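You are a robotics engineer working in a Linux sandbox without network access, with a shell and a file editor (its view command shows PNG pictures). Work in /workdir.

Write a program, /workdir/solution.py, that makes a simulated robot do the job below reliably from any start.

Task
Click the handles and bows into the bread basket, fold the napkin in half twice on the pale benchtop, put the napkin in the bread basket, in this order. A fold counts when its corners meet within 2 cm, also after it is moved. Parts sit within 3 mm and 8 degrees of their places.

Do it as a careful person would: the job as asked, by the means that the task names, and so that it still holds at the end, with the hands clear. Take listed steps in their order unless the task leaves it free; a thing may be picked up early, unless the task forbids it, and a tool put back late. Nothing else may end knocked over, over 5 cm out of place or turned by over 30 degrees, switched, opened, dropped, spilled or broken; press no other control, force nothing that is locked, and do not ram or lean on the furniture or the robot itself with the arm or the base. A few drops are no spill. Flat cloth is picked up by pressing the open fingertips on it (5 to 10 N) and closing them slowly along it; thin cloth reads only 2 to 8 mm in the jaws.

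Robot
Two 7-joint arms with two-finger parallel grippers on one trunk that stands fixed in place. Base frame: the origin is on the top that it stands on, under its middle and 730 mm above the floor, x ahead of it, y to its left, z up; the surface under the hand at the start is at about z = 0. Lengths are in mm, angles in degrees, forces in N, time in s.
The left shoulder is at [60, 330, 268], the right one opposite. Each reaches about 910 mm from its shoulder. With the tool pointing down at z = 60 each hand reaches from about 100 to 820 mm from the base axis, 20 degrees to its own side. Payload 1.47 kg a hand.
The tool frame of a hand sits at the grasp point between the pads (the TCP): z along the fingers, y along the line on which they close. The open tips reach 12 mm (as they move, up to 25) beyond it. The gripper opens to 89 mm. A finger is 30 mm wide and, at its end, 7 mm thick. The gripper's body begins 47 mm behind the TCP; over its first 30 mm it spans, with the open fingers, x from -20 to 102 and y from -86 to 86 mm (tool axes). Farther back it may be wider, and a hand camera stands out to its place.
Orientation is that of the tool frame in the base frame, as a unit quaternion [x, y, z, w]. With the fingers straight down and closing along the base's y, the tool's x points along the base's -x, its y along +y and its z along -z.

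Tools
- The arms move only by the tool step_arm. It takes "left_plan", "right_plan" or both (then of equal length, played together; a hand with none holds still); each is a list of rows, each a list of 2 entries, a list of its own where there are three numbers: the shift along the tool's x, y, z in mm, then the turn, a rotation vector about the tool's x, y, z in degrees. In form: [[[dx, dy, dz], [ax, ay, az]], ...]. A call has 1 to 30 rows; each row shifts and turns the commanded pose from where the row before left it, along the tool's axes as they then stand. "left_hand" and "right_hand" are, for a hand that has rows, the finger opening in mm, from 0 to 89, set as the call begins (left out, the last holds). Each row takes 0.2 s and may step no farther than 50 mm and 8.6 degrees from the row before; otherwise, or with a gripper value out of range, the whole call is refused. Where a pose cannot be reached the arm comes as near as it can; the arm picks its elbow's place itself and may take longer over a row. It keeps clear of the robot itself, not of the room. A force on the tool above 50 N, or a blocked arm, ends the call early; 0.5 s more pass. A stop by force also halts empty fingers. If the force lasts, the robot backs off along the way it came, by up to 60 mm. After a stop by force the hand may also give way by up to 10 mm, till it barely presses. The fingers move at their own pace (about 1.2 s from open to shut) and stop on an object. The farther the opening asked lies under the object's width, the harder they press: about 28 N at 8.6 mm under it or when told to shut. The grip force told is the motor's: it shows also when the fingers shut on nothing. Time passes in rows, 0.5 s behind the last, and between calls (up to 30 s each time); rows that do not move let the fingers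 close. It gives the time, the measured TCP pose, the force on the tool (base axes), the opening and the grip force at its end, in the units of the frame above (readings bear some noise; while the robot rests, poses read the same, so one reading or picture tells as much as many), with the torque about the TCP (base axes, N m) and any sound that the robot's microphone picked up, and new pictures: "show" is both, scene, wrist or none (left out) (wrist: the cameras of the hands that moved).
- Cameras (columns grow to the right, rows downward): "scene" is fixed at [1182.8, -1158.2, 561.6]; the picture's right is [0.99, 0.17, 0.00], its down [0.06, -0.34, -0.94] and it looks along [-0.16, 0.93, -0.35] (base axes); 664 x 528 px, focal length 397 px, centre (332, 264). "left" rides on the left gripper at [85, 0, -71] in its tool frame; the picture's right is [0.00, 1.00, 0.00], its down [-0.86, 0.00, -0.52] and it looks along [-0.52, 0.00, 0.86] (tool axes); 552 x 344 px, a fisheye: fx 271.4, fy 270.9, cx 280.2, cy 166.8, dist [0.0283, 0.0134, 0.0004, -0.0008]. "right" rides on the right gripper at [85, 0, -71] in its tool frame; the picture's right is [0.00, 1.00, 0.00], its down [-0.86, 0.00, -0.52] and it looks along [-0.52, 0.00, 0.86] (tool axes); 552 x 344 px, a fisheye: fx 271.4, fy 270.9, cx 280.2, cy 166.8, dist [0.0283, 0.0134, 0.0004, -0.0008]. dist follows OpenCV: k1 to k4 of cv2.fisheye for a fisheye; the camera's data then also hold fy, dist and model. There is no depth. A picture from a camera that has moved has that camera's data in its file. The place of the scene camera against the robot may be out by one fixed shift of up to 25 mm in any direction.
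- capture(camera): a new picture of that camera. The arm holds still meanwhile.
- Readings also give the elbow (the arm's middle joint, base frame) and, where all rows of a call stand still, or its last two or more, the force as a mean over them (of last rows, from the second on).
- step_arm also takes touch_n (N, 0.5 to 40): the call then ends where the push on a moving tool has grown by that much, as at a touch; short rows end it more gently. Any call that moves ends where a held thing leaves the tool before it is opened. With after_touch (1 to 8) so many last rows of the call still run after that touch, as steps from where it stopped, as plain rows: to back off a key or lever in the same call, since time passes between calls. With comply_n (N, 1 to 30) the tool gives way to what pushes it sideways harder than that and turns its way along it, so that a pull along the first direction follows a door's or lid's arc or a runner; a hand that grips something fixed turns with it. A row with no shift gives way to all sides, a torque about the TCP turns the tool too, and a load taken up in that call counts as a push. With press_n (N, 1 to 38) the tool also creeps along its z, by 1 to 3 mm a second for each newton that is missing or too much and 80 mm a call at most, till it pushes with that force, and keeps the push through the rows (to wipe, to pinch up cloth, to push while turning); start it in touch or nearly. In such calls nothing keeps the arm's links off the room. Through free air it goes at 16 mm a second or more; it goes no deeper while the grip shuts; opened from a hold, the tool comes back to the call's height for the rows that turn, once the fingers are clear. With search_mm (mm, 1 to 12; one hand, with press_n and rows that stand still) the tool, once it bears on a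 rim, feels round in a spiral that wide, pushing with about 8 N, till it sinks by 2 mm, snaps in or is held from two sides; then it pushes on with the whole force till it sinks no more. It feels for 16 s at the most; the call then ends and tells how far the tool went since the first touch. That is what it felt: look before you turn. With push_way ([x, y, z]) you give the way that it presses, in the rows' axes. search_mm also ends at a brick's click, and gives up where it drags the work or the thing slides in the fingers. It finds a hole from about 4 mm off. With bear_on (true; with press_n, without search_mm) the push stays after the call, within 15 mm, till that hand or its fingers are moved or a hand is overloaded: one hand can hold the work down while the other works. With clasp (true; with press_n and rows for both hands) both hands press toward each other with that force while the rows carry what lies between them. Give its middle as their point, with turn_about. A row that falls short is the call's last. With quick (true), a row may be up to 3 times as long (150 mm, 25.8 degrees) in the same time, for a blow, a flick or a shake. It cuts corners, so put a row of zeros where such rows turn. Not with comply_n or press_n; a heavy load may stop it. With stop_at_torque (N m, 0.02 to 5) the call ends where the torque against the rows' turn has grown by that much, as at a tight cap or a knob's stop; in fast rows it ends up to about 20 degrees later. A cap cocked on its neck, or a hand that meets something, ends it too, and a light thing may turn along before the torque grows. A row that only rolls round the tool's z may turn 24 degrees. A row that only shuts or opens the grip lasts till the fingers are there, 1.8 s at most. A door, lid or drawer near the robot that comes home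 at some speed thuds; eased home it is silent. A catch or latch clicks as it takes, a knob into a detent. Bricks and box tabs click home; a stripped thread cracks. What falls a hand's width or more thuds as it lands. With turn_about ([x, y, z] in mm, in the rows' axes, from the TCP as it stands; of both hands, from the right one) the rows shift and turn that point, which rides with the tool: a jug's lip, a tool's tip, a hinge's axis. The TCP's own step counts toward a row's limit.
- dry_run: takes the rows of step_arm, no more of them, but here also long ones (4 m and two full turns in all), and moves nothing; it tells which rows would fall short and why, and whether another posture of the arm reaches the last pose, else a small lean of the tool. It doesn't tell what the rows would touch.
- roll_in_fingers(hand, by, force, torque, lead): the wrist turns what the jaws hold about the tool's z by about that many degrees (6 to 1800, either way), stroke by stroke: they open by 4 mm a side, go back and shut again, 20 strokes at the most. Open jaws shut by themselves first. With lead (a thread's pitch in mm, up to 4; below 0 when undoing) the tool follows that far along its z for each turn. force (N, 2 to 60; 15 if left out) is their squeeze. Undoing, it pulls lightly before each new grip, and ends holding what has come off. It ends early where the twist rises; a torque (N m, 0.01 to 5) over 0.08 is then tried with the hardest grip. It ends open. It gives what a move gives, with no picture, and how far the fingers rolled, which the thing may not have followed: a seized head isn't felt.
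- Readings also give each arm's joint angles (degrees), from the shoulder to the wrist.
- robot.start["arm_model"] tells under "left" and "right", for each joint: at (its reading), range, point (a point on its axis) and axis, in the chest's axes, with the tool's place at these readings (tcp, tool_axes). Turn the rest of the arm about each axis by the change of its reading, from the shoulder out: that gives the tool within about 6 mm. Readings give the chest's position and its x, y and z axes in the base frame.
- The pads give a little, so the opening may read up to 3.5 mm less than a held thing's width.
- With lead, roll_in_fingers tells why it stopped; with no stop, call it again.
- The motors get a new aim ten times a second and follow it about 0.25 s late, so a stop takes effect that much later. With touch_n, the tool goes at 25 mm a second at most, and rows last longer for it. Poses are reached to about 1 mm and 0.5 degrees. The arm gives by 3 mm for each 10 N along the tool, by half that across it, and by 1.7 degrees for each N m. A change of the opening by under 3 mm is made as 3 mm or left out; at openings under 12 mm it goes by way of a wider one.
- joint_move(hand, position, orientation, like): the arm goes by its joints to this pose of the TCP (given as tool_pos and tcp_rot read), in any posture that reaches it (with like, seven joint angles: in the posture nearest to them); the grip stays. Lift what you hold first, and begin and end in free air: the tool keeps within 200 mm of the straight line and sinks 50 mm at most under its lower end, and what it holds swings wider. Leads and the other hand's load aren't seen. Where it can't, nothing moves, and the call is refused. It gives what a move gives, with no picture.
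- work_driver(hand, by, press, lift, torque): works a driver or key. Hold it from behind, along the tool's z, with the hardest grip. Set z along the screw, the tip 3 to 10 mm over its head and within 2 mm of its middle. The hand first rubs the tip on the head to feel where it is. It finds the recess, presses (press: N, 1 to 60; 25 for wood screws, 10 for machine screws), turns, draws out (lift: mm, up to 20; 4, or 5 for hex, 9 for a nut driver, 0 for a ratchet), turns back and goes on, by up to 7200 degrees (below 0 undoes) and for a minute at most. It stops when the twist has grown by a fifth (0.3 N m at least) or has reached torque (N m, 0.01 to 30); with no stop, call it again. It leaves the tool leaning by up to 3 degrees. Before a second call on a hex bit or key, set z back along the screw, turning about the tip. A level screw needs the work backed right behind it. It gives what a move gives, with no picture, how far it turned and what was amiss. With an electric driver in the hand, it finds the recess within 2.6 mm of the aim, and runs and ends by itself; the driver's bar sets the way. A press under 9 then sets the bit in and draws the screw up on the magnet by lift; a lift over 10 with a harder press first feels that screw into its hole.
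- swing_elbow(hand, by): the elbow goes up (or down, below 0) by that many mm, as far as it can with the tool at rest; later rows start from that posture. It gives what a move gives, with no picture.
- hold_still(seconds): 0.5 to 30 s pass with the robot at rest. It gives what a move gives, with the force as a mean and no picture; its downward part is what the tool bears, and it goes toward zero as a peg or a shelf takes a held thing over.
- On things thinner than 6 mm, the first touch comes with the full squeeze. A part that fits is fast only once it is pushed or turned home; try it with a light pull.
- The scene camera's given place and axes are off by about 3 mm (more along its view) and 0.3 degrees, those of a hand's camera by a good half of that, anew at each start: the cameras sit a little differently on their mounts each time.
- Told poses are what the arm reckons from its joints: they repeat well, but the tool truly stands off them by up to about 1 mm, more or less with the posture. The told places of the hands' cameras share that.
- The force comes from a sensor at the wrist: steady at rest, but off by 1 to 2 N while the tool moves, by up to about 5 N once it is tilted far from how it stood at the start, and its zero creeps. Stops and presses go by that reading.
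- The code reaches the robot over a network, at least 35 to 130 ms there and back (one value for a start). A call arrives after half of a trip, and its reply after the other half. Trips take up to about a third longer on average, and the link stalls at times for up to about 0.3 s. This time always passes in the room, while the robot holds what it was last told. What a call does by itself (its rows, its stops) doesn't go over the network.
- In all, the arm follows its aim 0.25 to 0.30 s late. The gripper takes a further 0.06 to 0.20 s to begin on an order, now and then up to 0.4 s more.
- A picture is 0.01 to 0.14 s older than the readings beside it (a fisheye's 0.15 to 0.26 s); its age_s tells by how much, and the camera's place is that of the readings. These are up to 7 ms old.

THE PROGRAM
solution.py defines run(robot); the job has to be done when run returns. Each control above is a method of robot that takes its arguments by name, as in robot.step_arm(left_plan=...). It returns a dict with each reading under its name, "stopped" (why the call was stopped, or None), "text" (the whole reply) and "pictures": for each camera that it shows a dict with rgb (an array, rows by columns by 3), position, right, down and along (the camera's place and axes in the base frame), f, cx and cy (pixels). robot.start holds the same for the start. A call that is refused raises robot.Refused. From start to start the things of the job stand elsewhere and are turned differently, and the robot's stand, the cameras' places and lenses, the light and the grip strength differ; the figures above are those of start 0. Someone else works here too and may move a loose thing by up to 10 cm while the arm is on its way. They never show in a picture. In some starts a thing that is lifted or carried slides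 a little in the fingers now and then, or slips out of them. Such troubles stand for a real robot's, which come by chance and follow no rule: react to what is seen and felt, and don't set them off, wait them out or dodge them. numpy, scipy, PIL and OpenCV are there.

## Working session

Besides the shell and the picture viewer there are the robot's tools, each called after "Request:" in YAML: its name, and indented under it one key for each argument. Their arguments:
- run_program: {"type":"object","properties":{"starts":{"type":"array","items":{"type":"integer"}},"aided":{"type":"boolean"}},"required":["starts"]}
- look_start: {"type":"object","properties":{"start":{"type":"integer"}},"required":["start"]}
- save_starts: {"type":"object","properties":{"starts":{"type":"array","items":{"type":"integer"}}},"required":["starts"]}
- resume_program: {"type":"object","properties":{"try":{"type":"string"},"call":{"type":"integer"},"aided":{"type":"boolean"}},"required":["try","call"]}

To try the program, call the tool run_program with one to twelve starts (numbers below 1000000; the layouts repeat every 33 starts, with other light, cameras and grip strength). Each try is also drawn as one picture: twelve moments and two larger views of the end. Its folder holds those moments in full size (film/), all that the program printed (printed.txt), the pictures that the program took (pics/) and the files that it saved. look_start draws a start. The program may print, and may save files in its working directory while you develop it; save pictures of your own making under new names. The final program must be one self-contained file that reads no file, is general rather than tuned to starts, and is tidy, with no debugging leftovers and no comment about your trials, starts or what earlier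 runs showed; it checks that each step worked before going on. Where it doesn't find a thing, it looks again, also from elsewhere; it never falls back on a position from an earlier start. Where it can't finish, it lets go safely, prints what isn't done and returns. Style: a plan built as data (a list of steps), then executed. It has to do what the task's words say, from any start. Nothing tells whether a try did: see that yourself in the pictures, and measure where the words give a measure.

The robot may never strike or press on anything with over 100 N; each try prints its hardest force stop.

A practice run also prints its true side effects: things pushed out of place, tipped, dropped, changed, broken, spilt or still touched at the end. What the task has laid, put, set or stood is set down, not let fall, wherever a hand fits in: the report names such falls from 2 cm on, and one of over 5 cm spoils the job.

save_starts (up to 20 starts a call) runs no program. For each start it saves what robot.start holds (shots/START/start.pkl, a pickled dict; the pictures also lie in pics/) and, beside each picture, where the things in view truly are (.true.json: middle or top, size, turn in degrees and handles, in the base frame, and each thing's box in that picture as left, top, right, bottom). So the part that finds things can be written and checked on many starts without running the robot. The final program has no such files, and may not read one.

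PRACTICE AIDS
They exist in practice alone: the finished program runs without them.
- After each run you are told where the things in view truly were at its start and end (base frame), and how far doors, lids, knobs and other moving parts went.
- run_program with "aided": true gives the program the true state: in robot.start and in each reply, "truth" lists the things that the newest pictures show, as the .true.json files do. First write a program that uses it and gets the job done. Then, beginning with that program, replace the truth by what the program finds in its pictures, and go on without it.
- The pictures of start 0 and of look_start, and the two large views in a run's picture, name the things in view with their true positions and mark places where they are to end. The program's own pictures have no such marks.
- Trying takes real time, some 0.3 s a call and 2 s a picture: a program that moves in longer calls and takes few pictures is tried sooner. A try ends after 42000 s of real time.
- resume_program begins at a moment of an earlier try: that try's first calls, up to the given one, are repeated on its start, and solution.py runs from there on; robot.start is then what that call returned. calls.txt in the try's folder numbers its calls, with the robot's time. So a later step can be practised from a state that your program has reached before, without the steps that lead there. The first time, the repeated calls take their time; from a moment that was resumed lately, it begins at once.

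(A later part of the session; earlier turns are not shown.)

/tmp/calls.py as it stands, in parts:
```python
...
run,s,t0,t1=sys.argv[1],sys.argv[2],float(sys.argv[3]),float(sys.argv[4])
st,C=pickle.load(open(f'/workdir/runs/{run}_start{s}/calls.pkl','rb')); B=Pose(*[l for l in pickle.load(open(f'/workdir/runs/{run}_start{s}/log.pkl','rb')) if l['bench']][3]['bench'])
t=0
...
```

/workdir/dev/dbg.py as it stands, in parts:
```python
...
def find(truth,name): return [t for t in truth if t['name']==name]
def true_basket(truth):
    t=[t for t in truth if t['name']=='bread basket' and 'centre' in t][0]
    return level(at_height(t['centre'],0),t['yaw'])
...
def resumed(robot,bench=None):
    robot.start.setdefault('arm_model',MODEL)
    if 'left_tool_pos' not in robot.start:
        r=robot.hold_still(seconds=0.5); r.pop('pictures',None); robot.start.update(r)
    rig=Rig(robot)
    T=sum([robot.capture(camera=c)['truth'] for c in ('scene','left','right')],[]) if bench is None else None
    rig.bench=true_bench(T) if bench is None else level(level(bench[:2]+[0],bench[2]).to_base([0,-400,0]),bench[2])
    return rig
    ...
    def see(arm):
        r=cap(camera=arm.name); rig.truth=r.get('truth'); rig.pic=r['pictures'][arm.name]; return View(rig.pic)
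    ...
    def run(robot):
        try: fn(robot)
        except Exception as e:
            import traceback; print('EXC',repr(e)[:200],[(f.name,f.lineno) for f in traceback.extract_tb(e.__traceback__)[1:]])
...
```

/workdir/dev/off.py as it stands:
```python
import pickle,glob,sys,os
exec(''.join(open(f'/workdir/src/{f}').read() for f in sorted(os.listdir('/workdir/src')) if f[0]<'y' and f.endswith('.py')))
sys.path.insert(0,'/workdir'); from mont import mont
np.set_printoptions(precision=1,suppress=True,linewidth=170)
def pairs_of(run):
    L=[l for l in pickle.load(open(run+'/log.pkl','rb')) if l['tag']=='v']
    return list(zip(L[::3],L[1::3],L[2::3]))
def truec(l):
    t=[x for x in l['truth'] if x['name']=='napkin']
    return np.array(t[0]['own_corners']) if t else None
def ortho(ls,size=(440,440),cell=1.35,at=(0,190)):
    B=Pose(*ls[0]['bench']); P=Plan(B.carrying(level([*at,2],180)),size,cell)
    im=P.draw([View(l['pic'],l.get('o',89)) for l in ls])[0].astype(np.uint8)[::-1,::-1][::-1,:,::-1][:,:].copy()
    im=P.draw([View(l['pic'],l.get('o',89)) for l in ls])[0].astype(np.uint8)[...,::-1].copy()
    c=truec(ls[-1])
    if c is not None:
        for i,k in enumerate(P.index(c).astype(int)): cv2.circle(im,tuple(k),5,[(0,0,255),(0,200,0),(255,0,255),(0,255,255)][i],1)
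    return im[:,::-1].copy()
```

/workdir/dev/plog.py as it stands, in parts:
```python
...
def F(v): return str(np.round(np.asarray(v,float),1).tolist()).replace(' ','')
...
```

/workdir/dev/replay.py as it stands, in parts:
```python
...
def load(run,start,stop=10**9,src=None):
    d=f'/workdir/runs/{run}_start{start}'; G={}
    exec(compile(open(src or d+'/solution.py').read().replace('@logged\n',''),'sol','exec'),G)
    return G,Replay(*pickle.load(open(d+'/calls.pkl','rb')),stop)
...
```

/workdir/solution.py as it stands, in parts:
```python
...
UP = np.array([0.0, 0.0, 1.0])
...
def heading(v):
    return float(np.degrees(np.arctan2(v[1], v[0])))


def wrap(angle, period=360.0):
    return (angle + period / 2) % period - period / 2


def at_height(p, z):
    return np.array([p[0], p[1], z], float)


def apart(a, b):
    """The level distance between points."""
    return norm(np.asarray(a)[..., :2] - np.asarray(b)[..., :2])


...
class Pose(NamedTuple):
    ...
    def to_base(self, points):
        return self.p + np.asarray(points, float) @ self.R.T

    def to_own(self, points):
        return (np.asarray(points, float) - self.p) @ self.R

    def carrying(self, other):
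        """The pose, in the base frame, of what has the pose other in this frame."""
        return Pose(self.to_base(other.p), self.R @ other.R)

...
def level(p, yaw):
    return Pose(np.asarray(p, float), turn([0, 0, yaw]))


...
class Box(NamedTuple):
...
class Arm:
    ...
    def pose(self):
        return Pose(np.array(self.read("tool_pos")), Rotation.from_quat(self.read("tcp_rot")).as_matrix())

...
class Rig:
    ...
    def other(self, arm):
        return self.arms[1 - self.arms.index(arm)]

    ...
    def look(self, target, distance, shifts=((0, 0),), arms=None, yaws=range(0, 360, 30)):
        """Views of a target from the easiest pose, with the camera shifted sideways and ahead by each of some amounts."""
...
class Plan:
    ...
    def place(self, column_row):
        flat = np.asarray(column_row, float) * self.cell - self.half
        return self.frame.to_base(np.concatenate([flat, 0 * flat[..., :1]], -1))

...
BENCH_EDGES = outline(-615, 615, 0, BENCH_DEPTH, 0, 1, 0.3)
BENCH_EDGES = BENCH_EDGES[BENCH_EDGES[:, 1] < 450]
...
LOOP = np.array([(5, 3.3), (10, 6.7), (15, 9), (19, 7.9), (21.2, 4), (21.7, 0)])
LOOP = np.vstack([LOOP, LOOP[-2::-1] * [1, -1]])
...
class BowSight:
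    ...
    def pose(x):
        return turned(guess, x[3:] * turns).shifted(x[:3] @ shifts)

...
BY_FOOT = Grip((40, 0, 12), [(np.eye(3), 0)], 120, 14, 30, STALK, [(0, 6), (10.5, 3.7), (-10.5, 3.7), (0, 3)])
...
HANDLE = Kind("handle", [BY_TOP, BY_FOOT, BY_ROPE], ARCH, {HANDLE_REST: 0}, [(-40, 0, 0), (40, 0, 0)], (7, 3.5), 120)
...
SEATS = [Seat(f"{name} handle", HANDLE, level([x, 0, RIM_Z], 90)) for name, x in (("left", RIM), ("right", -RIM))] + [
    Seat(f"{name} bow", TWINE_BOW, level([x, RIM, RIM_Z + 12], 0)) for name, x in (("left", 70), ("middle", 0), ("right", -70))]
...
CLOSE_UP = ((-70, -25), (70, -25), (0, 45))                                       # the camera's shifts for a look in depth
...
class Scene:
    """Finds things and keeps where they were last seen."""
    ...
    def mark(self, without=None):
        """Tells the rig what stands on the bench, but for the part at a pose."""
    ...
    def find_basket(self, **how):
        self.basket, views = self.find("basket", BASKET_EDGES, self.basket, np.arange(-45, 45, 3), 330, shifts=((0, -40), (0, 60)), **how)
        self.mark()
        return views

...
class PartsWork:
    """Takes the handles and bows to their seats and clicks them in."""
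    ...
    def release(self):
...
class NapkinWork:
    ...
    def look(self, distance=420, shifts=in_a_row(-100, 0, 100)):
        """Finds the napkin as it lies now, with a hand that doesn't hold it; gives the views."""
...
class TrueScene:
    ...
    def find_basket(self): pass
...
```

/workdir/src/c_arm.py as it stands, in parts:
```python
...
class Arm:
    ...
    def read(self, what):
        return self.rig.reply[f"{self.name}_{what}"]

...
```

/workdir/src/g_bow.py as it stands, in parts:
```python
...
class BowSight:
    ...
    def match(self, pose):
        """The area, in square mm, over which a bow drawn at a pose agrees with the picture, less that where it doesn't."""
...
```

```bash
cd /workdir && cat src/g_bow.py src/d_view.py
```

```text
# ---------------------------------------------------------------- seeing the loose parts
# A part's frame has x along it and the pegs along -z; its origin lies amid a bow's loops, or between a handle's feet.

LOOP = np.array([(5, 3.3), (10, 6.7), (15, 9), (19, 7.9), (21.2, 4), (21.7, 0)])
LOOP = np.vstack([LOOP, LOOP[-2::-1] * [1, -1]])
TWINE = np.array([np.c_[LOOP * [side * long, wide], [z] * len(LOOP)] for side in (1, -1)
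                  for long, wide, z in ((1, 1, 2.5), (1, 1, -2.5), (0.88, 0.9, 0), (0.76, 0.7, 0))])
KNOT = np.vstack([cylinder(6.2, -4, 4), cylinder(3, 5.8)])
COLLAR, PEG = cylinder(5.9, -4, -12), np.vstack([cylinder(2.8, -12, -21), cylinder(1.5, -23)])
BOW = np.vstack([TWINE.reshape(-1, 3), KNOT, COLLAR, PEG])
BOW_LENGTH = 46.7


def redness(rgb):
    """From 0 for all else to 1 for the bows' twine."""
    return ((log_ratio(rgb, 0, 1) - 0.5 * log_ratio(rgb, 1, 2) - 0.3) / 0.4).clip(0, 1) * (rgb[..., 0] > 25)


class BowSight:
    """The part of a view that shows a bow."""
    ZOOM = 2

    def __init__(self, view, p, length=BOW_LENGTH):
        self.shape = BOW * [length / BOW_LENGTH, 1, 1]      # it gives in a grip
        self.view, self.scale = view, self.ZOOM * view.focal[0] / norm(p - view.eye.p)      # pixels to a mm
        self.size = int(80 * self.scale)
        self.corner = view.pixels(p) - self.size / 2 / self.ZOOM
        at = np.dstack(np.meshgrid(*[np.arange(self.size) / self.ZOOM] * 2)) + self.corner
        red, warmth, self.free = (cv2.remap(image.astype(np.float32), at.astype(np.float32), None, cv2.INTER_LINEAR)
                                  for image in (redness(view.rgb), view.tones[..., 0], view.free))
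        wood = ((warmth - np.median(warmth[red >= 0.9 * red.max()]) - 0.14) / 0.16).clip(0, 1)
        self.twine, self.wood = (2 * red - 1) * self.free, (wood - blur(wood, 5 * self.scale) - red - 0.1) * self.free

    def match(self, pose):
        """The area, in square mm, over which a bow drawn at a pose agrees with the picture, less that where it doesn't."""
        at = (16 * self.ZOOM * (self.view.pixels(pose.to_base(self.shape)) - self.corner)).astype(np.int32)
        twine, knot, collar, peg = np.split(at, np.cumsum([TWINE.size // 3, len(KNOT), len(COLLAR)]))
        drawn = np.zeros((self.size, self.size), np.uint8)
        behind = pose.to_own(self.view.eye.p)[2] > 0
        for layer in (2, 1) if behind else (1, 2):
            for part in (collar, peg) if layer == 2 else (knot,):
                cv2.fillConvexPoly(drawn, cv2.convexHull(part), layer, shift=4)
            if layer == 1:
                cv2.polylines(drawn, twine.reshape(len(TWINE), -1, 2), False, 1, round(3.2 * self.scale) - 1, shift=4)
        return (self.twine[drawn == 1].sum() + self.wood[drawn == 2].sum()) / self.scale ** 2


def fit_bow(sights, guess, shifts, turns, rounds, trust=1):
    """The pose that suits the sights best, and how well, given a guess and the likely size of three shifts and of its own turns."""
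    def pose(x):
        return turned(guess, x[3:] * turns).shifted(x[:3] @ shifts)

    best = optimize.minimize(lambda x: trust * x @ x / 2 - np.mean([sight.match(pose(x)) for sight in sights]), np.zeros(6),
                             method="Nelder-Mead", options=dict(initial_simplex=np.eye(7, 6), maxfev=rounds))
    return pose(best.x), -best.fun


def settled(part, *tilts):
    """The pose made exact, where it is close to one of the tilts at which the part stands or lies on a flat top."""
    for rest, side in itertools.product(tilts, (1, -1)):
        R = turn([0, 0, heading(part.R[:, 0])]) @ turn([side * rest, 0, 0])
        if norm(turn_of(R.T @ part.R)) < 7:
            return Pose(part.p, R)
    return part


def bow_at(views, p):
    """The pose of the bow that lies at a point, and how well it suits the views."""
    sights = [BowSight(view, p) for view in views if view.sample(p[None, None], view.free).all()]
    tries = [Pose(p, turn([0, 0, yaw]) @ turn([0, pitch, 0]) @ turn([roll, 0, 0])) for yaw in range(0, 180, 15)
             for pitch in (-30, 0, 30) for roll in range(0, 360, 45)]
    tries.sort(key=lambda pose: -sum(sight.match(pose) for sight in sights))
    fits = [fit_bow(sights, pose, 2 * np.eye(3), (15, 10, 8), 80) for pose in tries[:6]]
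    for _ in range(2):
        best = max(fits, key=lambda fit: fit[1])[0]
        fits = [fit_bow(sights, turned(best, [over, 0, 0]), np.eye(3), (6, 4, 3), 150) for over in (0, 180)]
    return max(fits, key=lambda fit: fit[1])


def bows_in(views):
    """The poses of the bows that two or more views show."""
    spots = []
    for view in views:
        red = (redness(view.rgb) > 0.5) & (view.free > 0)
        labels, count = ndimage.label(cv2.dilate(red.astype(np.uint8), np.ones((3, 3)), iterations=int(1500 / view.eye.p[2])))
        for label in range(1, count + 1):
            points = view.on_level(np.argwhere(red & (labels == label))[:, ::-1], 15)
            distance = norm(points.mean(0) - view.eye.p)
            if distance < 700 and len(points) * (distance / view.focal[0]) ** 2 > 150:
                parts = min(3, 1 + int(np.ptp(points, axis=0).max() / 65))      # bows that touch in the picture
                middles = cluster.vq.kmeans(points, parts, seed=0)[0]
                spots += [(view.eye.p, middle) for middle in middles]
    tried, fits, found = [], [], []
    for (eye, p), (other_eye, other_p) in itertools.combinations(spots, 2):
        if norm(eye - other_eye) > 30 and apart(p, other_p) < 45:
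            p, miss = meeting(np.array([eye, other_eye]), [p, other_p])
            if miss < 5 and -10 < p[2] < 80 and all(norm(p - known) > 12 for known in tried):
                tried.append(p)
                fits.append(bow_at(views, p))
    for pose, match in sorted(fits, key=lambda fit: -fit[1]):
        if match > 230 and all(norm(pose.p - bow.p) > 35 for bow in found):
            found.append(settled(pose, 0, 66, 90, 180))
    return found


def arch_edges():
    """The edges of a handle that lies with its top toward y."""
    rope = [((40, 34.5, 0) * way(angle) + (0, -8, 7), unit((34.5, 40, 0) * way(angle)), 5.3) for angle in range(3, 180, 6)]
    feet = [((x, y, 7), way(0), radius) for x in (-40, 40) for y, radius in ((-10, 7), (-14, 7), (-18, 7), (-26, 3.5), (-30, 3.5))]
    ends = [((x, -33, 7), way(90), 0) for x in (-41, -39, 39, 41)]
    return np.array([(*p + side * radius * normal, *-side * normal, 1, -0.5 * (radius == 5.3))
                     for p, normal, radius in rope + feet + ends for side in ((1, -1) if radius else (-1,))])


ARCH_EDGES = arch_edges()
ARCH = np.array([(x, y, z) for x in (-47, 47) for y, z in ((-7, 0), (7, 0), (0, -11), (-5, 54), (5, 54))])
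HANDLE_REST = 93      # the tilt at which a handle lies


def lies_flat(handle):
    return handle.p[2] < 10 and abs(tilt(handle.R[:, 2]) - HANDLE_REST) < 0.1


def handle_at(views, flat):
    """The pose of a handle that lies near a level pose, maybe aslant, and how well it suits the views."""
    def fit(x):
        for step in (4, 2):
            best = optimize.minimize(lambda x: -agreement(views, ARCH_EDGES, turned(flat, x[3:]).shifted(x[:3]), step), x,
                                     method="Nelder-Mead", options=dict(initial_simplex=x + 2 * step * np.eye(7, 6), maxfev=400))
            x = best.x
        return turned(flat, x[3:]).shifted(x[:3]), -best.fun

    pose, score = max((fit(np.array([0, 0, z, 0, 0, 0])) for z in (0, 12, 24)), key=lambda found: found[1])
    handle = settled(pose.carrying(Pose(np.array([0, -22, 7]), turn([-90, 0, 0]))), HANDLE_REST)
    sunk = max(0, -handle.to_base(ARCH)[:, 2].min())
    return handle.lifted_to(7.5) if lies_flat(handle) else handle.shifted(sunk * UP), score


# ---------------------------------------------------------------- pictures

CAMERA = Pose(np.array([85, 0, -71]), np.array([[0, -0.857, -0.515], [1, 0, 0], [0, -0.515, 0.857]]))      # in the tool frame


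class View:
    """A hand camera's picture with its place."""

    def __init__(self, picture, opening, mount=level([0, 0, 0], 0)):
        self.rgb = picture["rgb"].astype(np.float32)
        self.eye = Pose(np.array(picture["position"], float),
                        np.transpose([picture["right"], picture["down"], picture["along"]])).carrying(mount)
        self.focal = np.array([picture["f"], picture.get("fy", picture["f"])])
        self.centre = np.array([picture["cx"], picture["cy"]])
        self.dist = picture["dist"]
        self.tones = np.dstack([log_ratio(self.rgb, 1, 2), np.log(self.rgb.mean(-1) + 6)])      # warmth and brightness
        self.free = np.ones(self.rgb.shape[:2], np.float32)      # where the hand itself isn't in the way
        half, tip, tool = opening / 2, tip_depth(opening), self.eye.carrying(CAMERA.inverse())
        finger = [(x, y, z) for x in (-16, 16) for y, z in ((half, tip), (half + 8, tip), (half, -40), (half + 20, -25))]
        knuckle = [(x, y, z) for x in (-22, 22) for y, z in ((half, -28), (half + 20, -30), (0, -50), (52 + opening / 3, -58), (0, -70))]
        for part, side in itertools.product((finger, knuckle), (1, -1)):
            self.hide(tool.to_base(np.multiply(part, [1, side, 1])))

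    def hide(self, points):
        """Leaves out the part of the picture that some points span."""
        hull = cv2.convexHull(self.pixels(points).astype(np.int32))
        cv2.polylines(cv2.fillPoly(self.free, [hull], 0), [hull], True, 0, 10)

    def spread(self, angle):
        return 1 + sum(k * angle ** (2 * i + 2) for i, k in enumerate(self.dist))

    def pixels(self, points):
        own = self.eye.to_own(points)
        off = norm(own[..., :2]) + 1e-9
        angle = np.arctan2(off, own[..., 2])
        return self.centre + self.focal * own[..., :2] * (angle * self.spread(angle) / off)[..., None]

    def rays(self, pixels):
        flat = (np.asarray(pixels, float) - self.centre) / self.focal
        off = angle = norm(flat) + 1e-9
        for _ in range(6):
            angle = off / self.spread(angle)
        own = np.concatenate([flat * (np.sin(angle) / off)[..., None], np.cos(angle)[..., None]], -1)
        return own @ self.eye.R.T

    def on_level(self, pixels, z):
        rays = self.rays(pixels)
        return self.eye.p + rays * ((z - self.eye.p[2]) / np.minimum(rays[..., 2:], -1e-3))

    def sample(self, points, image=None):
        """The picture's values at a grid of points; zero outside it."""
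        at = self.pixels(points).astype(np.float32)
        return cv2.remap(self.rgb if image is None else image, at[..., 0], at[..., 1], cv2.INTER_LINEAR)

    def shows(self, points):
        return self.sample(points, self.free).min() > 0.9


class Plan:
    """A level grid of points, for redrawing views as seen from straight above."""

    def __init__(self, frame, size, cell):
        self.frame, self.cell = frame, cell
        self.half = np.array(size) / 2
        x, y = np.meshgrid(*(np.arange(-h, h + cell / 2, cell) for h in self.half))
        self.points = frame.to_base(np.dstack([x, y, 0 * x]))

    def place(self, column_row):
        flat = np.asarray(column_row, float) * self.cell - self.half
        return self.frame.to_base(np.concatenate([flat, 0 * flat[..., :1]], -1))

    def index(self, points):
        return (self.frame.to_own(points)[..., :2] + self.half) / self.cell

    def disc(self, radius):
        size = 2 * round(radius / self.cell) + 1
        return cv2.getStructuringElement(cv2.MORPH_ELLIPSE, (size, size))

    def grow(self, mask, radius):
        change = cv2.dilate if radius > 0 else cv2.erode
        return change(mask.astype(np.uint8), self.disc(abs(radius))) > 0

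    def draw(self, views):
        """Each point's colour from the view that is nearest to it, and where any view shows it."""
        rgb, best = np.zeros(self.points.shape, np.float32), np.full(self.points.shape[:2], np.inf)
        for view in views:
            far = np.where(view.sample(self.points, view.free) > 0.99, norm(self.points - view.eye.p), np.inf)
            rgb[far < best] = view.sample(self.points)[far < best]
            best = np.minimum(best, far)
        return rgb, np.isfinite(best)


def log_ratio(rgb, over, under):
    return np.log((rgb[..., over] + 6) / (rgb[..., under] + 6))


def blur(image, sigma):
    return cv2.GaussianBlur(np.asarray(image, np.float32), (0, 0), sigma)


def largest(mask):
    labels, count = ndimage.label(mask)
    return labels == 1 + np.argmax(np.bincount(labels.ravel(), minlength=2)[1:]) if count else mask
```

```bash
cd /workdir && python3 - <<'E'
import pickle,numpy as np
np.set_printoptions(precision=1,suppress=True,linewidth=200)
for s in (125,155,160):
    o=pickle.load(open(f'runs/121_start{s}/out.pkl','rb'))
    for n,Z in o['dabs']:
        if len(Z)>20: print(s,n,' '.join('%.0f,%.0f:%.1f'%tuple(z) for z in Z[:75]))
E
cat > /tmp/hs.py <<'E'
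import glob,re
for f in sorted(glob.glob('runs/*/log.txt')):
    L=open(f).read().split('\n'); run=f.split('/')[1]
    if int(run[:3])<85: continue
    out=[]
    for i,l in enumerate(L):
        m=re.match(r'\s+(\d+) take (top|foot|rope) (\w) l(-?\d+)',l)
        if m:
            s=m.group(2)[0].upper()
            for k in L[i+1:i+12]:
                if ' take ' in k or k.startswith('done'): break
                a=re.match(r'\s+approach l\S+ short (\S+) t(\d+)',k)
                if a and int(a.group(2))<10: s+=' s%.0f'%float(a.group(1))
                a=re.match(r'\s+approach l\S+ short (\S+) $',k)
                if a: s+=' h%.0f'%float(a.group(1))
                a=re.match(r'\s+dabs \d+ (\d+) .*(\[\S+\]) o',k)
                if a: s+=' n%s%s'%(a.group(1),re.sub(r'\.\d','',a.group(2)))
                a=re.match(r'\s+pressed (\d+) \d+ (\w)',k)
                if a: s+=' p'+a.group(2)
                if 'slipped' in k or 'left the tool' in k: s+=' SLIP'; break
                if 'laid' in k: s+=' laid'; break
            out.append(s)
    plain=[o for o in out if re.fullmatch(r'T s(9|10) n\d\[\S+\] pT',o)]
    if out and len(plain)<len(out): print(run.replace('_start',':'),len(plain),'|',' | '.join(o for o in out if o not in plain))
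    elif out: print(run.replace('_start',':'),end=' ok; ')
E
python3 /tmp/hs.py | cut -c1-260 | tail -70
```

```text
125 left handle -0,1:6.2 2,-1:5.7 2,1:6.0 -2,-0:6.0 1,-1:5.9 3,-0:5.8 -3,1:6.3 -2,1:5.9 -0,-1:5.8 -2,-2:5.8 -3,-1:5.8 -1,2:6.0 3,-2:5.8 1,2:5.9 4,1:5.7 3,1:5.7 -5,-0:6.0 5,-1:5.6 -1,-3:6.0 -3,-2:6.1 2,-3:7.8 -4,2:7.7 6,-0:7.8 3,2:7.7 -3,3:7.5 5,2:7.7 -6,2:7.7 -6,-2:8.1 5,-3:7.6 5,-2:7.6 -2,-4:7.7 -7,0:7.9 -1,1:7.9 3,-3:8.0 6,1:7.5 8,1:7.6 6,2:7.9 8,-2:7.9 6,-4:7.8 1,4:7.7 -2,4:8.2 -8,-1:7.8 -2,-1:7.7 5,4:7.6 3,4:7.8 1,-0:7.6 9,-1:7.8 -9,0:7.4 -3,-4:7.7 -5,-3:7.7 -5,3:7.9 -7,-2:7.6 -9,1:7.9 -3,4:7.7 -10,-1:7.7 1,-4:7.9 9,2:7.8 4,4:7.7 7,4:7.4 6,5:8.1 -7,3:7.6 -7,4:7.6 -5,4:8.0 -7,-3:7.7 -8,-3:7.7 -6,-4:7.9 -9,3:7.6 -8,4:7.2 -7,5:7.2 -8,6:7.4 -9,5:6.9 -9,4:7.1 -11,6:7.2 4,-5:7.1 4,-0:7.2
155 left handle -0,0:19.4 -2,-0:18.8 2,0:19.4 -2,1:19.2 -3,-1:18.9 -2,-1:19.2 -3,1:19.0 1,-1:19.1 -5,-1:19.1 1,2:18.9 4,-0:19.2 2,-2:19.0 4,2:19.1 0,3:19.3 0,-3:19.0 -4,-2:19.2 -1,-1:19.2 4,-2:19.3 -6,1:19.2 -3,2:19.0 5,1:19.2 -1,-3:19.1 6,-0:19.2 3,-1:18.8 -6,-0:19.2 -2,3:19.3 2,3:19.0 -6,-2:19.2 7,1:19.3 3,-3:19.2 -4,3:19.1 -0,1:19.0 7,-1:18.3 8,-1:18.5 8,-1:18.5 9,-0:18.7 6,-1:18.5 9,-2:18.6 6,-3:18.5 7,0:18.4 -8,2:18.4 -8,-0:18.7 1,-4:18.6 1,4:18.4 5,3:18.6 9,2:18.6 -3,1:18.5 3,4:18.4 -6,3:18.5 2,0:18.4 -3,-4:18.5 -1,4:18.5 -7,-2:18.0 -9,-2:18.5 -5,-4:18.7 5,-3:18.4 -8,-3:18.5 -9,0:18.7 -0,-2:18.6 -3,4:18.3 0,-4:18.4 -2,-5:18.7 11,0:18.6 7,3:18.3 -8,4:18.4 8,-3:18.5 -7,-3:18.4 -2,5:18.4 2,5:18.5 -5,5:18.5 8,3:18.6 -10,3:18.3 7,5:18.5 4,-5:18.3 -11,1:18.5
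155 left handle -0,-0:27.9 2,1:26.0 2,0:25.4 2,0:25.2 2,-0:25.4 2,0:25.3 2,-0:25.2 1,1:24.8 3,1:24.9 2,-0:25.0 1,1:25.2 2,-0:25.1 3,0:24.8 2,2:23.6 3,2:24.3 2,1:24.3 3,2:24.0 2,1:24.5 3,4:16.8 8,3:17.8 1,-4:24.5 -2,-3:26.7 2,-3:23.1 3,-4:23.2 3,-5:22.9 3,-4:20.2
160 right handle -1,-0:10.8 2,-0:10.9 -3,0:10.9 1,1:10.9 -1,2:10.8 -2,-1:10.7 0,-1:11.1 4,-0:10.9 3,1:9.8 2,2:10.9 4,1:9.4 4,2:10.6 6,1:10.2 4,1:9.3 4,1:8.8 3,1:10.3 4,1:9.3 5,1:9.1 4,1:9.2 4,-1:10.8 4,2:10.8 3,0:10.6 4,2:10.6 5,1:9.3 5,-0:11.1 5,2:10.4 5,1:9.2 6,-0:10.8 4,1:9.3 4,2:10.4 4,1:9.6 4,0:10.7 3,1:10.8 5,1:9.2 6,2:10.7 5,1:9.2 4,-0:11.3 6,1:9.2 6,1:9.3 6,1:9.2 7,0:10.7 5,1:9.3 6,1:9.2 5,2:10.5 6,1:9.3 6,-0:10.9 5,2:10.5 5,1:9.4 6,1:9.3 6,0:10.8 6,2:10.4 5,2:10.6 5,-0:10.5 5,1:9.7 6,2:10.6 5,0:10.6 6,1:9.4 5,1:9.4 6,1:9.3 6,-1:11.0 5,2:10.3 4,1:10.5 7,1:9.4 6,1:9.6 7,2:10.0 6,1:8.7 6,1:9.4 7,-1:11.1 5,2:10.6 7,1:9.5 7,1:9.6 7,-0:11.3 6,3:10.3 6,2:10.2 7,1:9.2
104:100 0 | T SLIP | T s11 n1[-0,0,2] pT | F laid | F s12 n1[-0,-0,4] h-7 | F laid | F s11 n1[-0,-0,3] h-6
104:103 0 | T SLIP | T SLIP | F laid | F laid | F laid | F laid | F s10 n9[0,0,1] h-3 pF h-6 | F laid | F SLIP | F laid | F laid | F laid | F laid | F laid | F laid | F laid | F laid | F s14 n50[-0,0,10] laid | F s27 n50[3,-1,25]
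104:113 0 | T SLIP | T s11 n1[0,-0,5] pT
104:117 0 | T SLIP | T s11 n1[0,-0,4] pT
104:129 0 | T SLIP | T s11 n1[0,-0,3] pT | F s11 n2[-1,0,4] h-6 | F laid | F laid | F laid | F s11 n4[-1,0,4] h-7
104:136 1 | T SLIP | F laid | F s10 n2[0,-0,3] h-5
104:142 0 | T SLIP | T SLIP | F laid | F SLIP | F laid | F laid | F s13 n11[0,-0,6] h-6
104:149 0 | T SLIP | T s11 n14[0,-3,4] pT | F laid | F laid | F laid | F laid | F laid | F laid | F laid | F laid | F laid | F laid | F laid | F laid | F laid | F SLIP | F laid | F laid | F laid | F SLIP | F SLIP | F laid | F laid | F laid | F laid | F laid | 
104:152 0 | T SLIP | T s10 n6[-0,1,2] pF s13 n6[1,1,5] h1 pT | F laid | F laid | F laid | F laid | F laid | F laid | F laid | F laid | F laid | F laid | F laid | F laid | F laid | F laid | F laid | F laid | F laid | F laid | F laid | F laid | F laid | F laid |
104:99 0 | T s11 n4[-3,0,4] pT | T SLIP | F laid | F laid | F laid | F laid | F laid | F laid | F laid | F laid | F laid | F laid | F laid | F laid | F laid | F laid | F laid | F laid | F laid | F laid | F laid | F laid | F laid | F laid | F laid | F laid | F 
105:100 0 | T SLIP | T s11 n4[-0,1,3] pT | F laid | F s12 n1[0,-0,5] h-0 pT
105:103 0 | T s8 n1[-0,0,2] pT | T SLIP | F laid | F s11 n24[1,0,4] h-2 pF h-6
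105:113 0 | T SLIP | T s11 n1[-0,-0,4] pT | F s10 n1[0,0,2] h0 pT
105:117 0 | T SLIP | T s11 n1[-0,-0,4] pT | T s11 n8[0,-2,5] pT
105:142 1 | T SLIP | F laid | F laid | F s10 n3[-2,-0,2] h1 pT
105:149 0 | T SLIP | T s1 n2[1,-0,-6] pT
105:152 0 | T SLIP | T s10 n8[-1,1,1] pF s13 n13[1,2,5] h1 pT | F s11 n1[-0,-0,4] h0 pT
105:99 0 | T s11 n3[-2,0,4] pT | T SLIP | F laid | F laid | F laid | F laid | F s9 n2[0,-0,2] h-1 pT
106:166 1 | T s9 n10[-0,-2,2] pT
106:169 ok; 106:172 0 | T s8 n2[0,0,1] pT | T s6 n1[-0,-0,-1] pT
106:179 ok; 106:182 1 | T s1 n8[-2,-0,-5] pT
106:183 ok; 106:185 0 | T s8 n13[-0,3,0] pT | T SLIP
106:187 1 | T s8 n1[0,-0,2] pT
106:194 0 | T s8 n33[0,-5,1] pF s-6 laid | F s10 n1[0,0,2] h0 pT | T s9 n15[3,2,1] pT
106:195 1 | T s9 n2[-0,-0,2] pF s10 n5[2,0,2] h-0 pT
107:166 0 | T s-6 SLIP | T s11 n38[-3,2,3] pF s12 n15[-1,2,3] h-6 | F laid | F laid | F s8 n23[1,-1,-1] h-0 pT
107:172 0 | T SLIP | T s8 n1[-0,-0,1] pT | F s10 n3[0,1,2] h0 pT
107:182 0 | T SLIP | T s5 n3[1,0,-2] pT | F laid | F laid | F laid | F s10 n1[0,0,2] h-0 pT
107:185 0 | T s9 n27[-0,-2,0] pT | T s4 n4[-0,0,-3] pT
107:187 ok; 107:194 0 | T s9 n10[-0,-1,1] pT | T s9 n10[-1,-1,1] pT
107:195 1 | T s9 n1[-0,-0,1] pF s12 n8[1,2,4] h-0 pT
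107:197 0 | T s9 n12[0,-1,1] pF s10 n33[2,4,2] h-0 pT | T s9 n11[-0,1,1] pT
118:100 0 | T laid
118:105 0 | T laid
118:107 0 | T SLIP | T SLIP
118:110 0 | T laid
118:111 0 | T laid
118:121 ok; 118:127 0 | T laid
118:131 1 | T s8 n2[-0,0,1] pT
118:136 0 | T s0 n8[-1,1,-6] pT | T s-2 n1[-0,-0,-8] pT
118:146 1 | T s5 n3[-0,0,-1] pT
118:150 0 | T s-6 laid
118:162 ok; 119:108 ok; 119:112 0 | T s8 n3[-2,-0,1] pT | T SLIP
119:113 ok; 119:116 ok; 119:117 ok; 119:118 ok; 119:119 1 | T s9 n10[0,-1,1] pT
119:122 ok; 119:125 0 | T SLIP | T s8 n50[0,-4,7] laid | F laid | F laid | F laid | F laid | F laid | F laid | F laid
119:129 ok; 119:132 1 | T s9 n10[1,1,1] pT
119:136 0 | T s5 n4[-0,1,-2] pT | T s3 n4[0,0,-3] pT
121:112 0 | T s7 n6[4,0,1] pF s6 n2[-1,0,-1] h0 pF h-0 pT | T s3 n1[0,0,-4] pT
121:125 0 | T s6 n120[-12,2,13] laid | F s8 n5[1,-1,3] h4 pF h4 pF h5 pF
121:129 ok; 121:136 1 | T SLIP
121:146 0 | T s-2 n2[1,0,-8] pT | T SLIP | F SLIP | F laid | F s10 n20[1,0,3] h6 pF h-5
121:149 0 | T s6 n2[-0,0,0] pT | T s9 n11[0,-1,0] pT
121:150 0 | T s-1 n2[-1,-0,-8] pT | T s-1 n1[0,0,-6] pT
121:152 ok; 121:155 0 | T s19 n100[-7,4,7] pF s-6 laid | F s10 n2[0,-0,3] h-6 | T s27 n26[2,-4,20] pF s-1 n8[-1,0,-4] laid
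121:158 1 | T s9 n10[0,-1,3] pT
121:160 1 | T s9 n4[-1,0,2] pF s11 n120[7,1,9] s-9 laid | F s8 n1[0,-0,1] h-0 pT
121:163 ok; 
```

```bash
cd /workdir && ls -la runs/*/log.pkl | awk '$5>100000{print int($5/1e6), $9}' | sed 's/runs\///; s/\/log.pkl//' | awk '{printf "%s(%s) ", $2, $1}' | fold -w 200; echo; for s in 125 146 155; do echo == $s; grep -n "" runs/121_start$s/calls.txt | awk -F'[ :]+' '1' | sed -n 1,3p | cut -c1-200; done; cat /tmp/calls.py
```

```text
012_start1(5) 012_start13(5) 012_start14(5) 012_start19(5) 012_start21(5) 012_start4(5) 013_start14(2) 013_start17(5) 013_start18(4) 013_start2(5) 013_start20(5) 013_start22(5) 013_start26(5) 013_star
t29(5) 013_start3(5) 013_start5(5) 013_start6(5) 013_start7(5) 019_start14(1) 019_start17(2) 019_start18(1) 019_start20(2) 019_start26(2) 019_start3(2) 019_start6(2) 019_start9(2) 033_start14(5) 033_s
tart17(5) 033_start2(8) 033_start20(19) 033_start4(19) 034_start13(8) 034_start14(8) 034_start17(8) 034_start2(6) 035_start13(13) 035_start14(18) 035_start17(26) 035_start2(9) 035_start20(29) 035_star
t4(38) 036_start17(1) 036_start2(6) 036_start20(3) 036_start4(6) 037_start14(1) 037_start17(3) 037_start2(16) 037_start20(14) 041_start13(13) 041_start14(12) 041_start17(10) 041_start18(19) 041_start2
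(14) 041_start20(14) 041_start4(16) 041_start7(10) 044_start13(0) 045_start13(3) 047_start13(0) 048_start13(4) 051_start13(0) 052_start13(0) 053_start13(0) 055_start13(0) 056_start13(3) 057_start13(20
) 057_start14(13) 057_start17(17) 057_start18(40) 057_start2(37) 057_start20(33) 057_start4(21) 083_start103(17) 083_start117(17) 083_start99(16) 084_start103(6) 084_start117(6) 084_start119(6) 084_st
art99(6) 085_start103(12) 085_start117(18) 085_start99(22) 092_start103(23) 092_start109(13) 092_start116(22) 092_start117(34) 092_start119(9) 092_start99(32) 093_start103(7) 093_start109(7) 093_start
116(5) 093_start117(7) 093_start119(7) 093_start99(7) 094_start103(7) 094_start109(7) 094_start116(5) 094_start117(7) 094_start119(7) 094_start99(7) 095_start109(22) 095_start116(18) 095_start119(22) 
102_start100(13) 102_start101(18) 102_start113(25) 102_start117(21) 102_start136(17) 102_start142(14) 102_start149(16) 102_start152(16) 107_start194(37) 108_start17(2) 109_start17(1) 114_start17(2) 11
5_start17(5) 116_start103(38) 116_start113(39) 116_start118(37) 116_start119(34) 116_start129(34) 116_start99(34) 118_start100(11) 118_start105(11) 118_start107(12) 118_start110(11) 118_start111(11) 1
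18_start127(11) 118_start150(11) 
== 125
1:1 8.3 s joint_move
2:2 11.3 s joint_move
3:3 12.9 s step_arm
== 146
1:1 6.7 s joint_move
2:2 8.7 s joint_move
3:3 10.2 s step_arm
== 155
1:1 7.2 s joint_move
2:2 10.3 s joint_move
3:3 11.9 s step_arm
exec(open('/workdir/dev/off.py').read())
run,s,t0,t1=sys.argv[1],sys.argv[2],float(sys.argv[3]),float(sys.argv[4])
st,C=pickle.load(open(f'/workdir/runs/{run}_start{s}/calls.pkl','rb')); B=Pose(*[l for l in pickle.load(open(f'/workdir/runs/{run}_start{s}/log.pkl','rb')) if l['bench']][3]['bench'])
t=0
for i,(n,a,r) in enumerate(C):
    if isinstance(r,dict) and 't' in r: t=r['t']
    if t0<=t<=t1 and n not in('capture','dry_run'):
        if isinstance(r,str): print(i,n,'REFUSED',r[:100]); continue
        hs=[h for h in('left','right') if h+'_plan' in a or a.get('hand')==h]
        o=f'{i} {t:.1f} {n} '+str({k:v for k,v in a.items() if k in('touch_n','press_n','left_hand','right_hand')})
        for h in hs:
            R=Rotation.from_quat(r[h+'_tcp_rot']).as_matrix()
            o+=f" {h[0]}{B.to_own(r[h+'_tool_pos']).round(1).tolist()} lean{tilt(-R[:,2]):.0f} yaw{wrap(heading(R[:,1])-heading(B.R[:,0])):.1f} F{np.round(r[h+'_ft_force']).astype(int).tolist()} o{r[h+'_opening']}"
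            if len(sys.argv)>5: o+=f" q{np.round(r[h+'_joint angles']).astype(int).tolist()}"
        print(o.replace(', ',',').replace("'",''),(r['stopped'] or '')[:70])
```

```bash
cd /workdir && grep -h -B1 "pressed 38" runs/1[01]*/log.txt runs/121*/log.txt | paste - - - | awk '{print $4, $8, $10}' | awk '$3<105{printf "%s:%s ", $1, substr($2,1,1)}' | fold -w 200; echo; sed -n 100,125p runs/121_start136/calls.txt | cut -c1-210
```

```text
-2.6:F -1.1:T 1.5:T 2.2:T -1.5:F -0.9:T -0.9:T 0.4:T -0.6:T -1.5:T -0.4:T 5.1:T -0.5:T -1.4:T 2.2:T -0.7:T -1.1:T -0.9:T -0.7:T 2.6:T -1.2:T -1.0:T 2.7:F 2.7:T 2.3:F 2.2:F 2.0:T -0.2:T -1.4:T -1.5:T 3
.2:T 6.4:F 6.3:T 5.9:F 2.9:T 2.8:F 2.9:F 3.0:F 3.0:T -0.9:T -0.9:T -1.4:T 0.3:T -1.1:T -0.9:T -1.3:T -1.9:T -1.1:T -1.4:T -0.7:T 0.2:T -1.0:T -1.3:T -0.1:T -0.4:T -1.0:T -0.9:T -1.4:T -0.3:T -1.9:T -1
.6:T -0.9:T -0.5:T -0.6:T -1.0:T -1.2:T -1.5:T -1.1:T -0.2:T -0.2:T -0.6:T -0.8:T -0.7:T -0.9:T -1.7:T -0.5:T -0.4:T -0.5:T -0.4:T -0.7:T -0.8:T -1.0:T -1.0:T -1.0:T -1.1:T -0.7:T -0.7:T -0.8:T -0.3:T
 -1.4:T -1.6:T -1.6:T -1.4:T -1.1:T -0.7:T -0.8:T -0.4:T -0.7:T -0.4:T -0.3:T -0.2:T -0.4:T -0.6:T 0.3:F -0.2:T -1.2:T -0.8:T -0.8:T -0.8:T -0.3:T -1.5:T -1.2:T -1.9:T -0.8:T -1.0:T -0.9:T -1.0:T -1.6
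:T -0.4:T -1.4:T -0.7:T -0.6:T -1.2:T -0.7:T -1.0:T -0.4:T -0.7:T 
100 161.1 s capture
101 162.6 s joint_move
102 162.7 s dry_run
103 163.4 s step_arm
104 167.7 s joint_move
105 167.8 s dry_run
106 169.4 s step_arm
107 171.1 s step_arm
108 172.1 s step_arm
109 177.0 s step_arm
110 178.6 s step_arm
111 180.2 s step_arm
112 181.9 s step_arm
113 188.6 s joint_move
114 189.6 s step_arm
115 189.7 s capture
116 193.9 s joint_move
117 195.7 s step_arm
118 195.8 s capture
119 197.6 s step_arm
120 197.7 s capture
121 199.3 s step_arm
122 199.4 s capture
123 201.0 s step_arm
124 201.1 s capture
125 209.5 s joint_move
```

```bash
cd /workdir && cat > mk.sh <<'E'
#!/bin/bash
# dev build: /tmp/dev_solution.py = flat (for mocks); solution.py = real program + dev code that runs only when aided/resumed (or FORCE=1)
cd /workdir; cat src/[a-y]_*.py "$@" > solution.py; python3 -m py_compile solution.py
python3 dev/undef.py | grep -v -E "UNDEFINED N_|DUPLICATE (BENCH_EDGES|LOOP)|SHADOWED"; cp solution.py /tmp/dev_solution.py
python3 - "$@" <<'P'
import sys,glob,os
real=''.join(open(f).read() for f in sorted(glob.glob('src/*.py')))
dev=''.join(open(f).read() for f in sys.argv[1:])
if dev: real+=f'''

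DEV={dev!r}
plain_run=run
def run(robot):
    if {not os.environ.get("FORCE")} and "truth" not in robot.start and robot.start.get("t",1)<0.5: return plain_run(robot)
    exec(compile(DEV,"dev","exec"),globals()); return globals()["run"](robot)
'''
open('solution.py','w').write(real)
P
python3 -m py_compile solution.py
E
grep -l "solution.py" dev/*.py /tmp/*.py; cat dev/off.py; cat dev/mockparts.py; grep -n "resumed\|rescene" dev/*.py | cut -c1-120 | head; for s in 125 146 155; do echo == $s; awk '$2>530 && $2<580' runs/121_start$s/calls.txt | tr '\n' ';' | sed 's/ s / /g; s/step_arm/s/g'; echo; done
```

```text
dev/replay.py
dev/undef.py
/tmp/r2.py
import pickle,glob,sys,os
exec(''.join(open(f'/workdir/src/{f}').read() for f in sorted(os.listdir('/workdir/src')) if f[0]<'y' and f.endswith('.py')))
sys.path.insert(0,'/workdir'); from mont import mont
np.set_printoptions(precision=1,suppress=True,linewidth=170)
def pairs_of(run):
    L=[l for l in pickle.load(open(run+'/log.pkl','rb')) if l['tag']=='v']
    return list(zip(L[::3],L[1::3],L[2::3]))
def truec(l):
    t=[x for x in l['truth'] if x['name']=='napkin']
    return np.array(t[0]['own_corners']) if t else None
def ortho(ls,size=(440,440),cell=1.35,at=(0,190)):
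    B=Pose(*ls[0]['bench']); P=Plan(B.carrying(level([*at,2],180)),size,cell)
    im=P.draw([View(l['pic'],l.get('o',89)) for l in ls])[0].astype(np.uint8)[::-1,::-1][::-1,:,::-1][:,:].copy()
    im=P.draw([View(l['pic'],l.get('o',89)) for l in ls])[0].astype(np.uint8)[...,::-1].copy()
    c=truec(ls[-1])
    if c is not None:
        for i,k in enumerate(P.index(c).astype(int)): cv2.circle(im,tuple(k),5,[(0,0,255),(0,200,0),(255,0,255),(0,255,255)][i],1)
    return im[:,::-1].copy()
exec(open('/workdir/dev/mock.py').read())
import sys
TB=pickle.load(open('/workdir/dev/truebows.pkl','rb'))
for n in map(int,sys.argv[1:]):
    m,rig,ts=mock(n); sc=Scene(rig); sc.board,sc.basket=ts.board,ts.basket; c=rig.bench.to_own(ts.napkin_at); sc.heap=Box(rig.bench.carrying(level([c[0],c[1],0],0)),(60,150,40)); sc.mark()
    world=[Pose(*b) for b in TB[n]]; W=PartsWork(sc)
    locate=lambda views,edges,*a:(ts.board if edges is BOARD_EDGES else ts.basket,0.7)
    bows_in=lambda views:list(world)
    W.measure=lambda:None; dark_spot=lambda v,p:(p,0.4)
    fallen=[lying(HANDLE,rig.bench.to_base([np.random.uniform(-550,150),np.random.uniform(260,380),0]),np.random.uniform(0,360),93).lifted_to(7.5)]; sc.racked=sc.racked[:1]; sc.find_racked=lambda **k:sc.find_board(**k)
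    while min(b.distance(fallen[0].p) for b in rig.boxes)<65: fallen[0]=lying(HANDLE,rig.bench.to_base([np.random.uniform(-550,150),np.random.uniform(60,380),0]),np.random.uniform(0,360),93).lifted_to(7.5)
    sc.find_fallen_handle=lambda *a:fallen[0]
    def take(parts,seat):
        p=min([W.plan(q,seat) for q in parts],key=lambda o:o[0]); m.grip=p[1].width if p[1] else 0
        part=PartsWork.take(W,parts,seat); print(' ',seat.kind.name[0],W.arm.name[0],'t%.0f l%.0f'%(tilt(part.R[:,2]),tilt(-W.arm.pose.R[:,2])*np.sign(-W.arm.pose.R[2,0])),int(W.firm),end=';'); world[:]=[b for b in world if b is not part]; return part
    def release():
        b=W.arm.pose.carrying(W.held)
        if b.p[2]<40 and W.kind is HANDLE: print('layh',rig.bench.to_own(b.p).round(),end=';'); fallen[0]=lying(HANDLE,b.p,heading(b.R[:,0]),np.sign(b.R[2,1])*93).lifted_to(7.5)
        elif b.p[2]<40: print('lay t%.0f z%.0f'%(tilt(b.R[:,2]),b.p[2]),rig.bench.to_own(b.p)[:2].round(),end=';'); world.append(lying(TWINE_BOW,b.p,heading(np.cross(UP,b.R[:,2]))+180 if 0 else heading(b.R[:,0]),np.sign(b.R[2,1])*(180 if tilt(b.R[:,2])>110 else 90 if tilt(b.R[:,2])>80 else 66)))
        elif W.kind is HANDLE: rig.snapped=True
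        else: world.append(sc.basket.carrying(SEATS[len(sc.filled)].place))
        PartsWork.release(W)
    def press(arm,*p):
        PartsWork.press(W,arm,*p)
        if len(p)>1: rig.snapped=True; world.pop()
    def approach(arm,pose,back,beyond=0,**k):
        try: PartsWork.approach(W,arm,pose,back,**k)
        except Setback:
            print('AP',arm.name,rig.bench.to_own(pose.p).round(),round(tilt(-pose.R[:,2])),W.strain(arm,pose),arm.strain(arm.above(pose.shifted(20*back),pose),pose.shifted(20*back),pose)); raise
        return 0
    W.feel_in=lambda pose,seat:(approach(W.arm,pose,UP),setattr(rig,'snapped',W.kind is HANDLE)); W.approach=approach; W.press=press; W.take=take; W.release=release; t0=time.time()
    import io; o=io.StringIO()
    with contextlib.redirect_stdout(o): left=execute(rig,make_plan(W.scene,W,NapkinWork(W.scene))[1:6])
    print(' '.join(x.split('done:')[0] for x in o.getvalue().split('\n')),end=''); print(n,'left',len(left),'t %.0f'%m.s['t'],'calls',m.calls,'cpu %.0f'%(time.time()-t0))
dev/c2.py:16:    rig=resumed(robot,[276,-247,135]); L,R=rig.arms
dev/dbg.py:32:def resumed(robot,bench=None):
dev/f1.py:2:    rig=resumed(robot,[276,-247,135]); L,R=rig.arms; B=rig.bench; by=heading(B.R[:,0])
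dev/f2.py:16:    rig=resumed(robot,[276,-247,135]); L,R=rig.arms; B=rig.bench; by=heading(B.R[:,0]); arm=R
dev/f3.py:3:    rig=resumed(robot,[276,-247,135]); L,R=rig.arms; B=rig.bench; by=heading(B.R[:,0])
dev/f4.py:8:    rig=resumed(robot,[276,-247,135]); L,R=rig.arms; B=rig.bench; by=heading(B.R[:,0]); rig.park(L)
dev/f5.py:4:    rig=resumed(robot,[276,-247,135]); L,R=rig.arms; B=rig.bench; by=heading(B.R[:,0]); L.parked=True
dev/h2.py:3:    rig,scene=rescene(robot); L,R=rig.arms; B=rig.bench; by=scene.yaw; N=NapkinWork(scene)
dev/h3.py:3:    rig,scene=rescene(robot); L,R=rig.arms; B=rig.bench; N=NapkinWork(scene); napkin_log(N)
dev/h4.py:3:    rig,scene=rescene(robot); L,R=rig.arms; B=rig.bench; N=NapkinWork(scene); c4(rig,'lifted')
== 125
351 532.0 s;352 535.1 joint_move;353 536.7 joint_move;354 538.5 s;355 538.5 capture;356 540.0 s;357 540.0 capture;358 542.1 joint_move;359 543.5 s;360 544.6 s;361 544.6 capture;362 546.1 joint_move;363 546.1 dry_run;364 547.7 s;365 549.8 s;366 550.8 s;367 552.7 s;368 553.9 s;369 555.4 s;370 556.6 s;371 558.0 s;372 559.2 s;373 560.6 s;374 561.9 s;375 563.6 s;376 564.8 s;377 566.9 s;378 568.3 s;379 569.9 s;380 571.3 s;381 574.2 joint_move;382 575.2 s;383 575.3 capture;384 576.7 s;385 576.8 capture;386 578.7 joint_move;387 578.7 dry_run;388 579.7 s;
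== 146
322 530.3 s;323 531.6 s;324 532.9 s;325 534.2 s;326 535.4 s;327 537.2 s;328 538.6 s;329 540.2 s;330 541.8 s;331 545.2 joint_move;332 546.2 s;333 546.3 capture;334 547.7 s;335 548.8 s;336 548.9 capture;337 553.9 joint_move;338 557.3 joint_move;339 557.4 dry_run;340 558.6 s;341 559.6 s;342 561.0 s;343 562.0 s;344 564.0 s;345 566.6 s;346 569.2 s;347 571.8 s;348 573.4 s;349 574.6 s;350 576.9 joint_move;351 577.9 s;352 578.0 capture;353 579.4 s;354 579.5 capture;
== 155
341 530.6 s;342 531.8 s;343 533.3 s;344 534.6 s;345 536.4 s;346 537.8 s;347 539.5 s;348 540.9 s;349 545.5 joint_move;350 548.5 joint_move;351 549.5 s;352 549.6 capture;353 551.1 s;354 551.2 capture;355 555.5 joint_move;356 560.1 joint_move;357 560.2 dry_run;358 561.2 s;359 562.5 s;360 563.5 s;361 566.2 s;362 567.4 s;363 570.1 joint_move;364 571.1 s;365 571.3 capture;366 572.9 s;367 573.0 capture;368 574.7 s;369 574.8 capture;370 576.4 s;371 576.5 capture;
```

```bash
cd /workdir && cat > dev/rs.py <<'E'
def rescene2(robot):
    rig=resumed(robot); T=sum([robot.capture(camera=c)['truth'] for c in ('scene','left','right')],[])
    sc=Scene(rig); b=find(T,'handle board'); sc.board=level(at_height(b[0]['centre'],0),b[0]['yaw']) if b else rig.bench.carrying(level([-320,160,0],0))
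    sc.basket=true_basket(T) if any('centre' in t for t in find(T,'bread basket')) else rig.bench.carrying(level([310,215,0],0))
    n=find(T,'napkin'); sc.napkin_at=np.array(n[0]['centre'],float) if n else rig.bench.to_base([0,330,0]); sc.heap=Box(level(at_height(sc.napkin_at,0),sc.yaw),(60,150,40)); sc.mark()
    return rig,sc
def hs(rig,sc,tag,arm=None):
    TAG[0]=tag
    if arm: rig.see(arm); T=rig.truth
    else: T=rig.robot.capture(camera='scene')['truth']
    b=[t for t in find(T,'bread basket') if 'centre' in t]; K=true_basket(T) if b else sc.basket
    print(tag,rig.reply['t'],'basket',F(rig.bench.to_own(K.p)[:2]),'%.1f'%wrap(heading(K.R[:,0])-sc.yaw),[F(K.to_own(t['centre']))+'y%dt%d'%(wrap(t['yaw']-heading(K.R[:,0]),180),t['tilt']) for t in find(T,'rope handle')],[(a.opening,F(K.to_own(a.pose.p))) for a in [arm] if a])
E
cat > dev/r1.py <<'E'
@logged
def run(robot):
    rig,sc=rescene2(robot); W=PartsWork(sc); arm=min(rig.arms,key=lambda a:a.pose.p[2]); rig.other(arm).parked=True
    hs(rig,sc,'held',arm); W.arm,W.grip,W.kind=arm,BY_FOOT,HANDLE
    seat=min(SEATS[:2],key=lambda s:apart(sc.basket.to_base(s.place.p),arm.pose.p))
    W.release(); hs(rig,sc,'released',arm); sc.filled.append(seat); sc.mark(); sc.find_basket()
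    part=sc.basket.carrying(seat.place); TAG[0]='stand'
    rig.look(part.p+40*UP,220,CLOSE_UP); hs(rig,sc,'end',arm)
E
./mk.sh dev/dbg.py dev/plog.py dev/plog2.py dev/rs.py dev/r1.py; tail -c 400 solution.py
```

```text
checked
,'released',arm); sc.filled.append(seat); sc.mark(); sc.find_basket()\n    part=sc.basket.carrying(seat.place); TAG[0]='stand'\n    rig.look(part.p+40*UP,220,CLOSE_UP); hs(rig,sc,'end',arm)\n"
plain_run=run
def run(robot):
    if True and "truth" not in robot.start and robot.start.get("t",1)<0.5: return plain_run(robot)
    exec(compile(DEV,"dev","exec"),globals()); return globals()["run"](robot)
```

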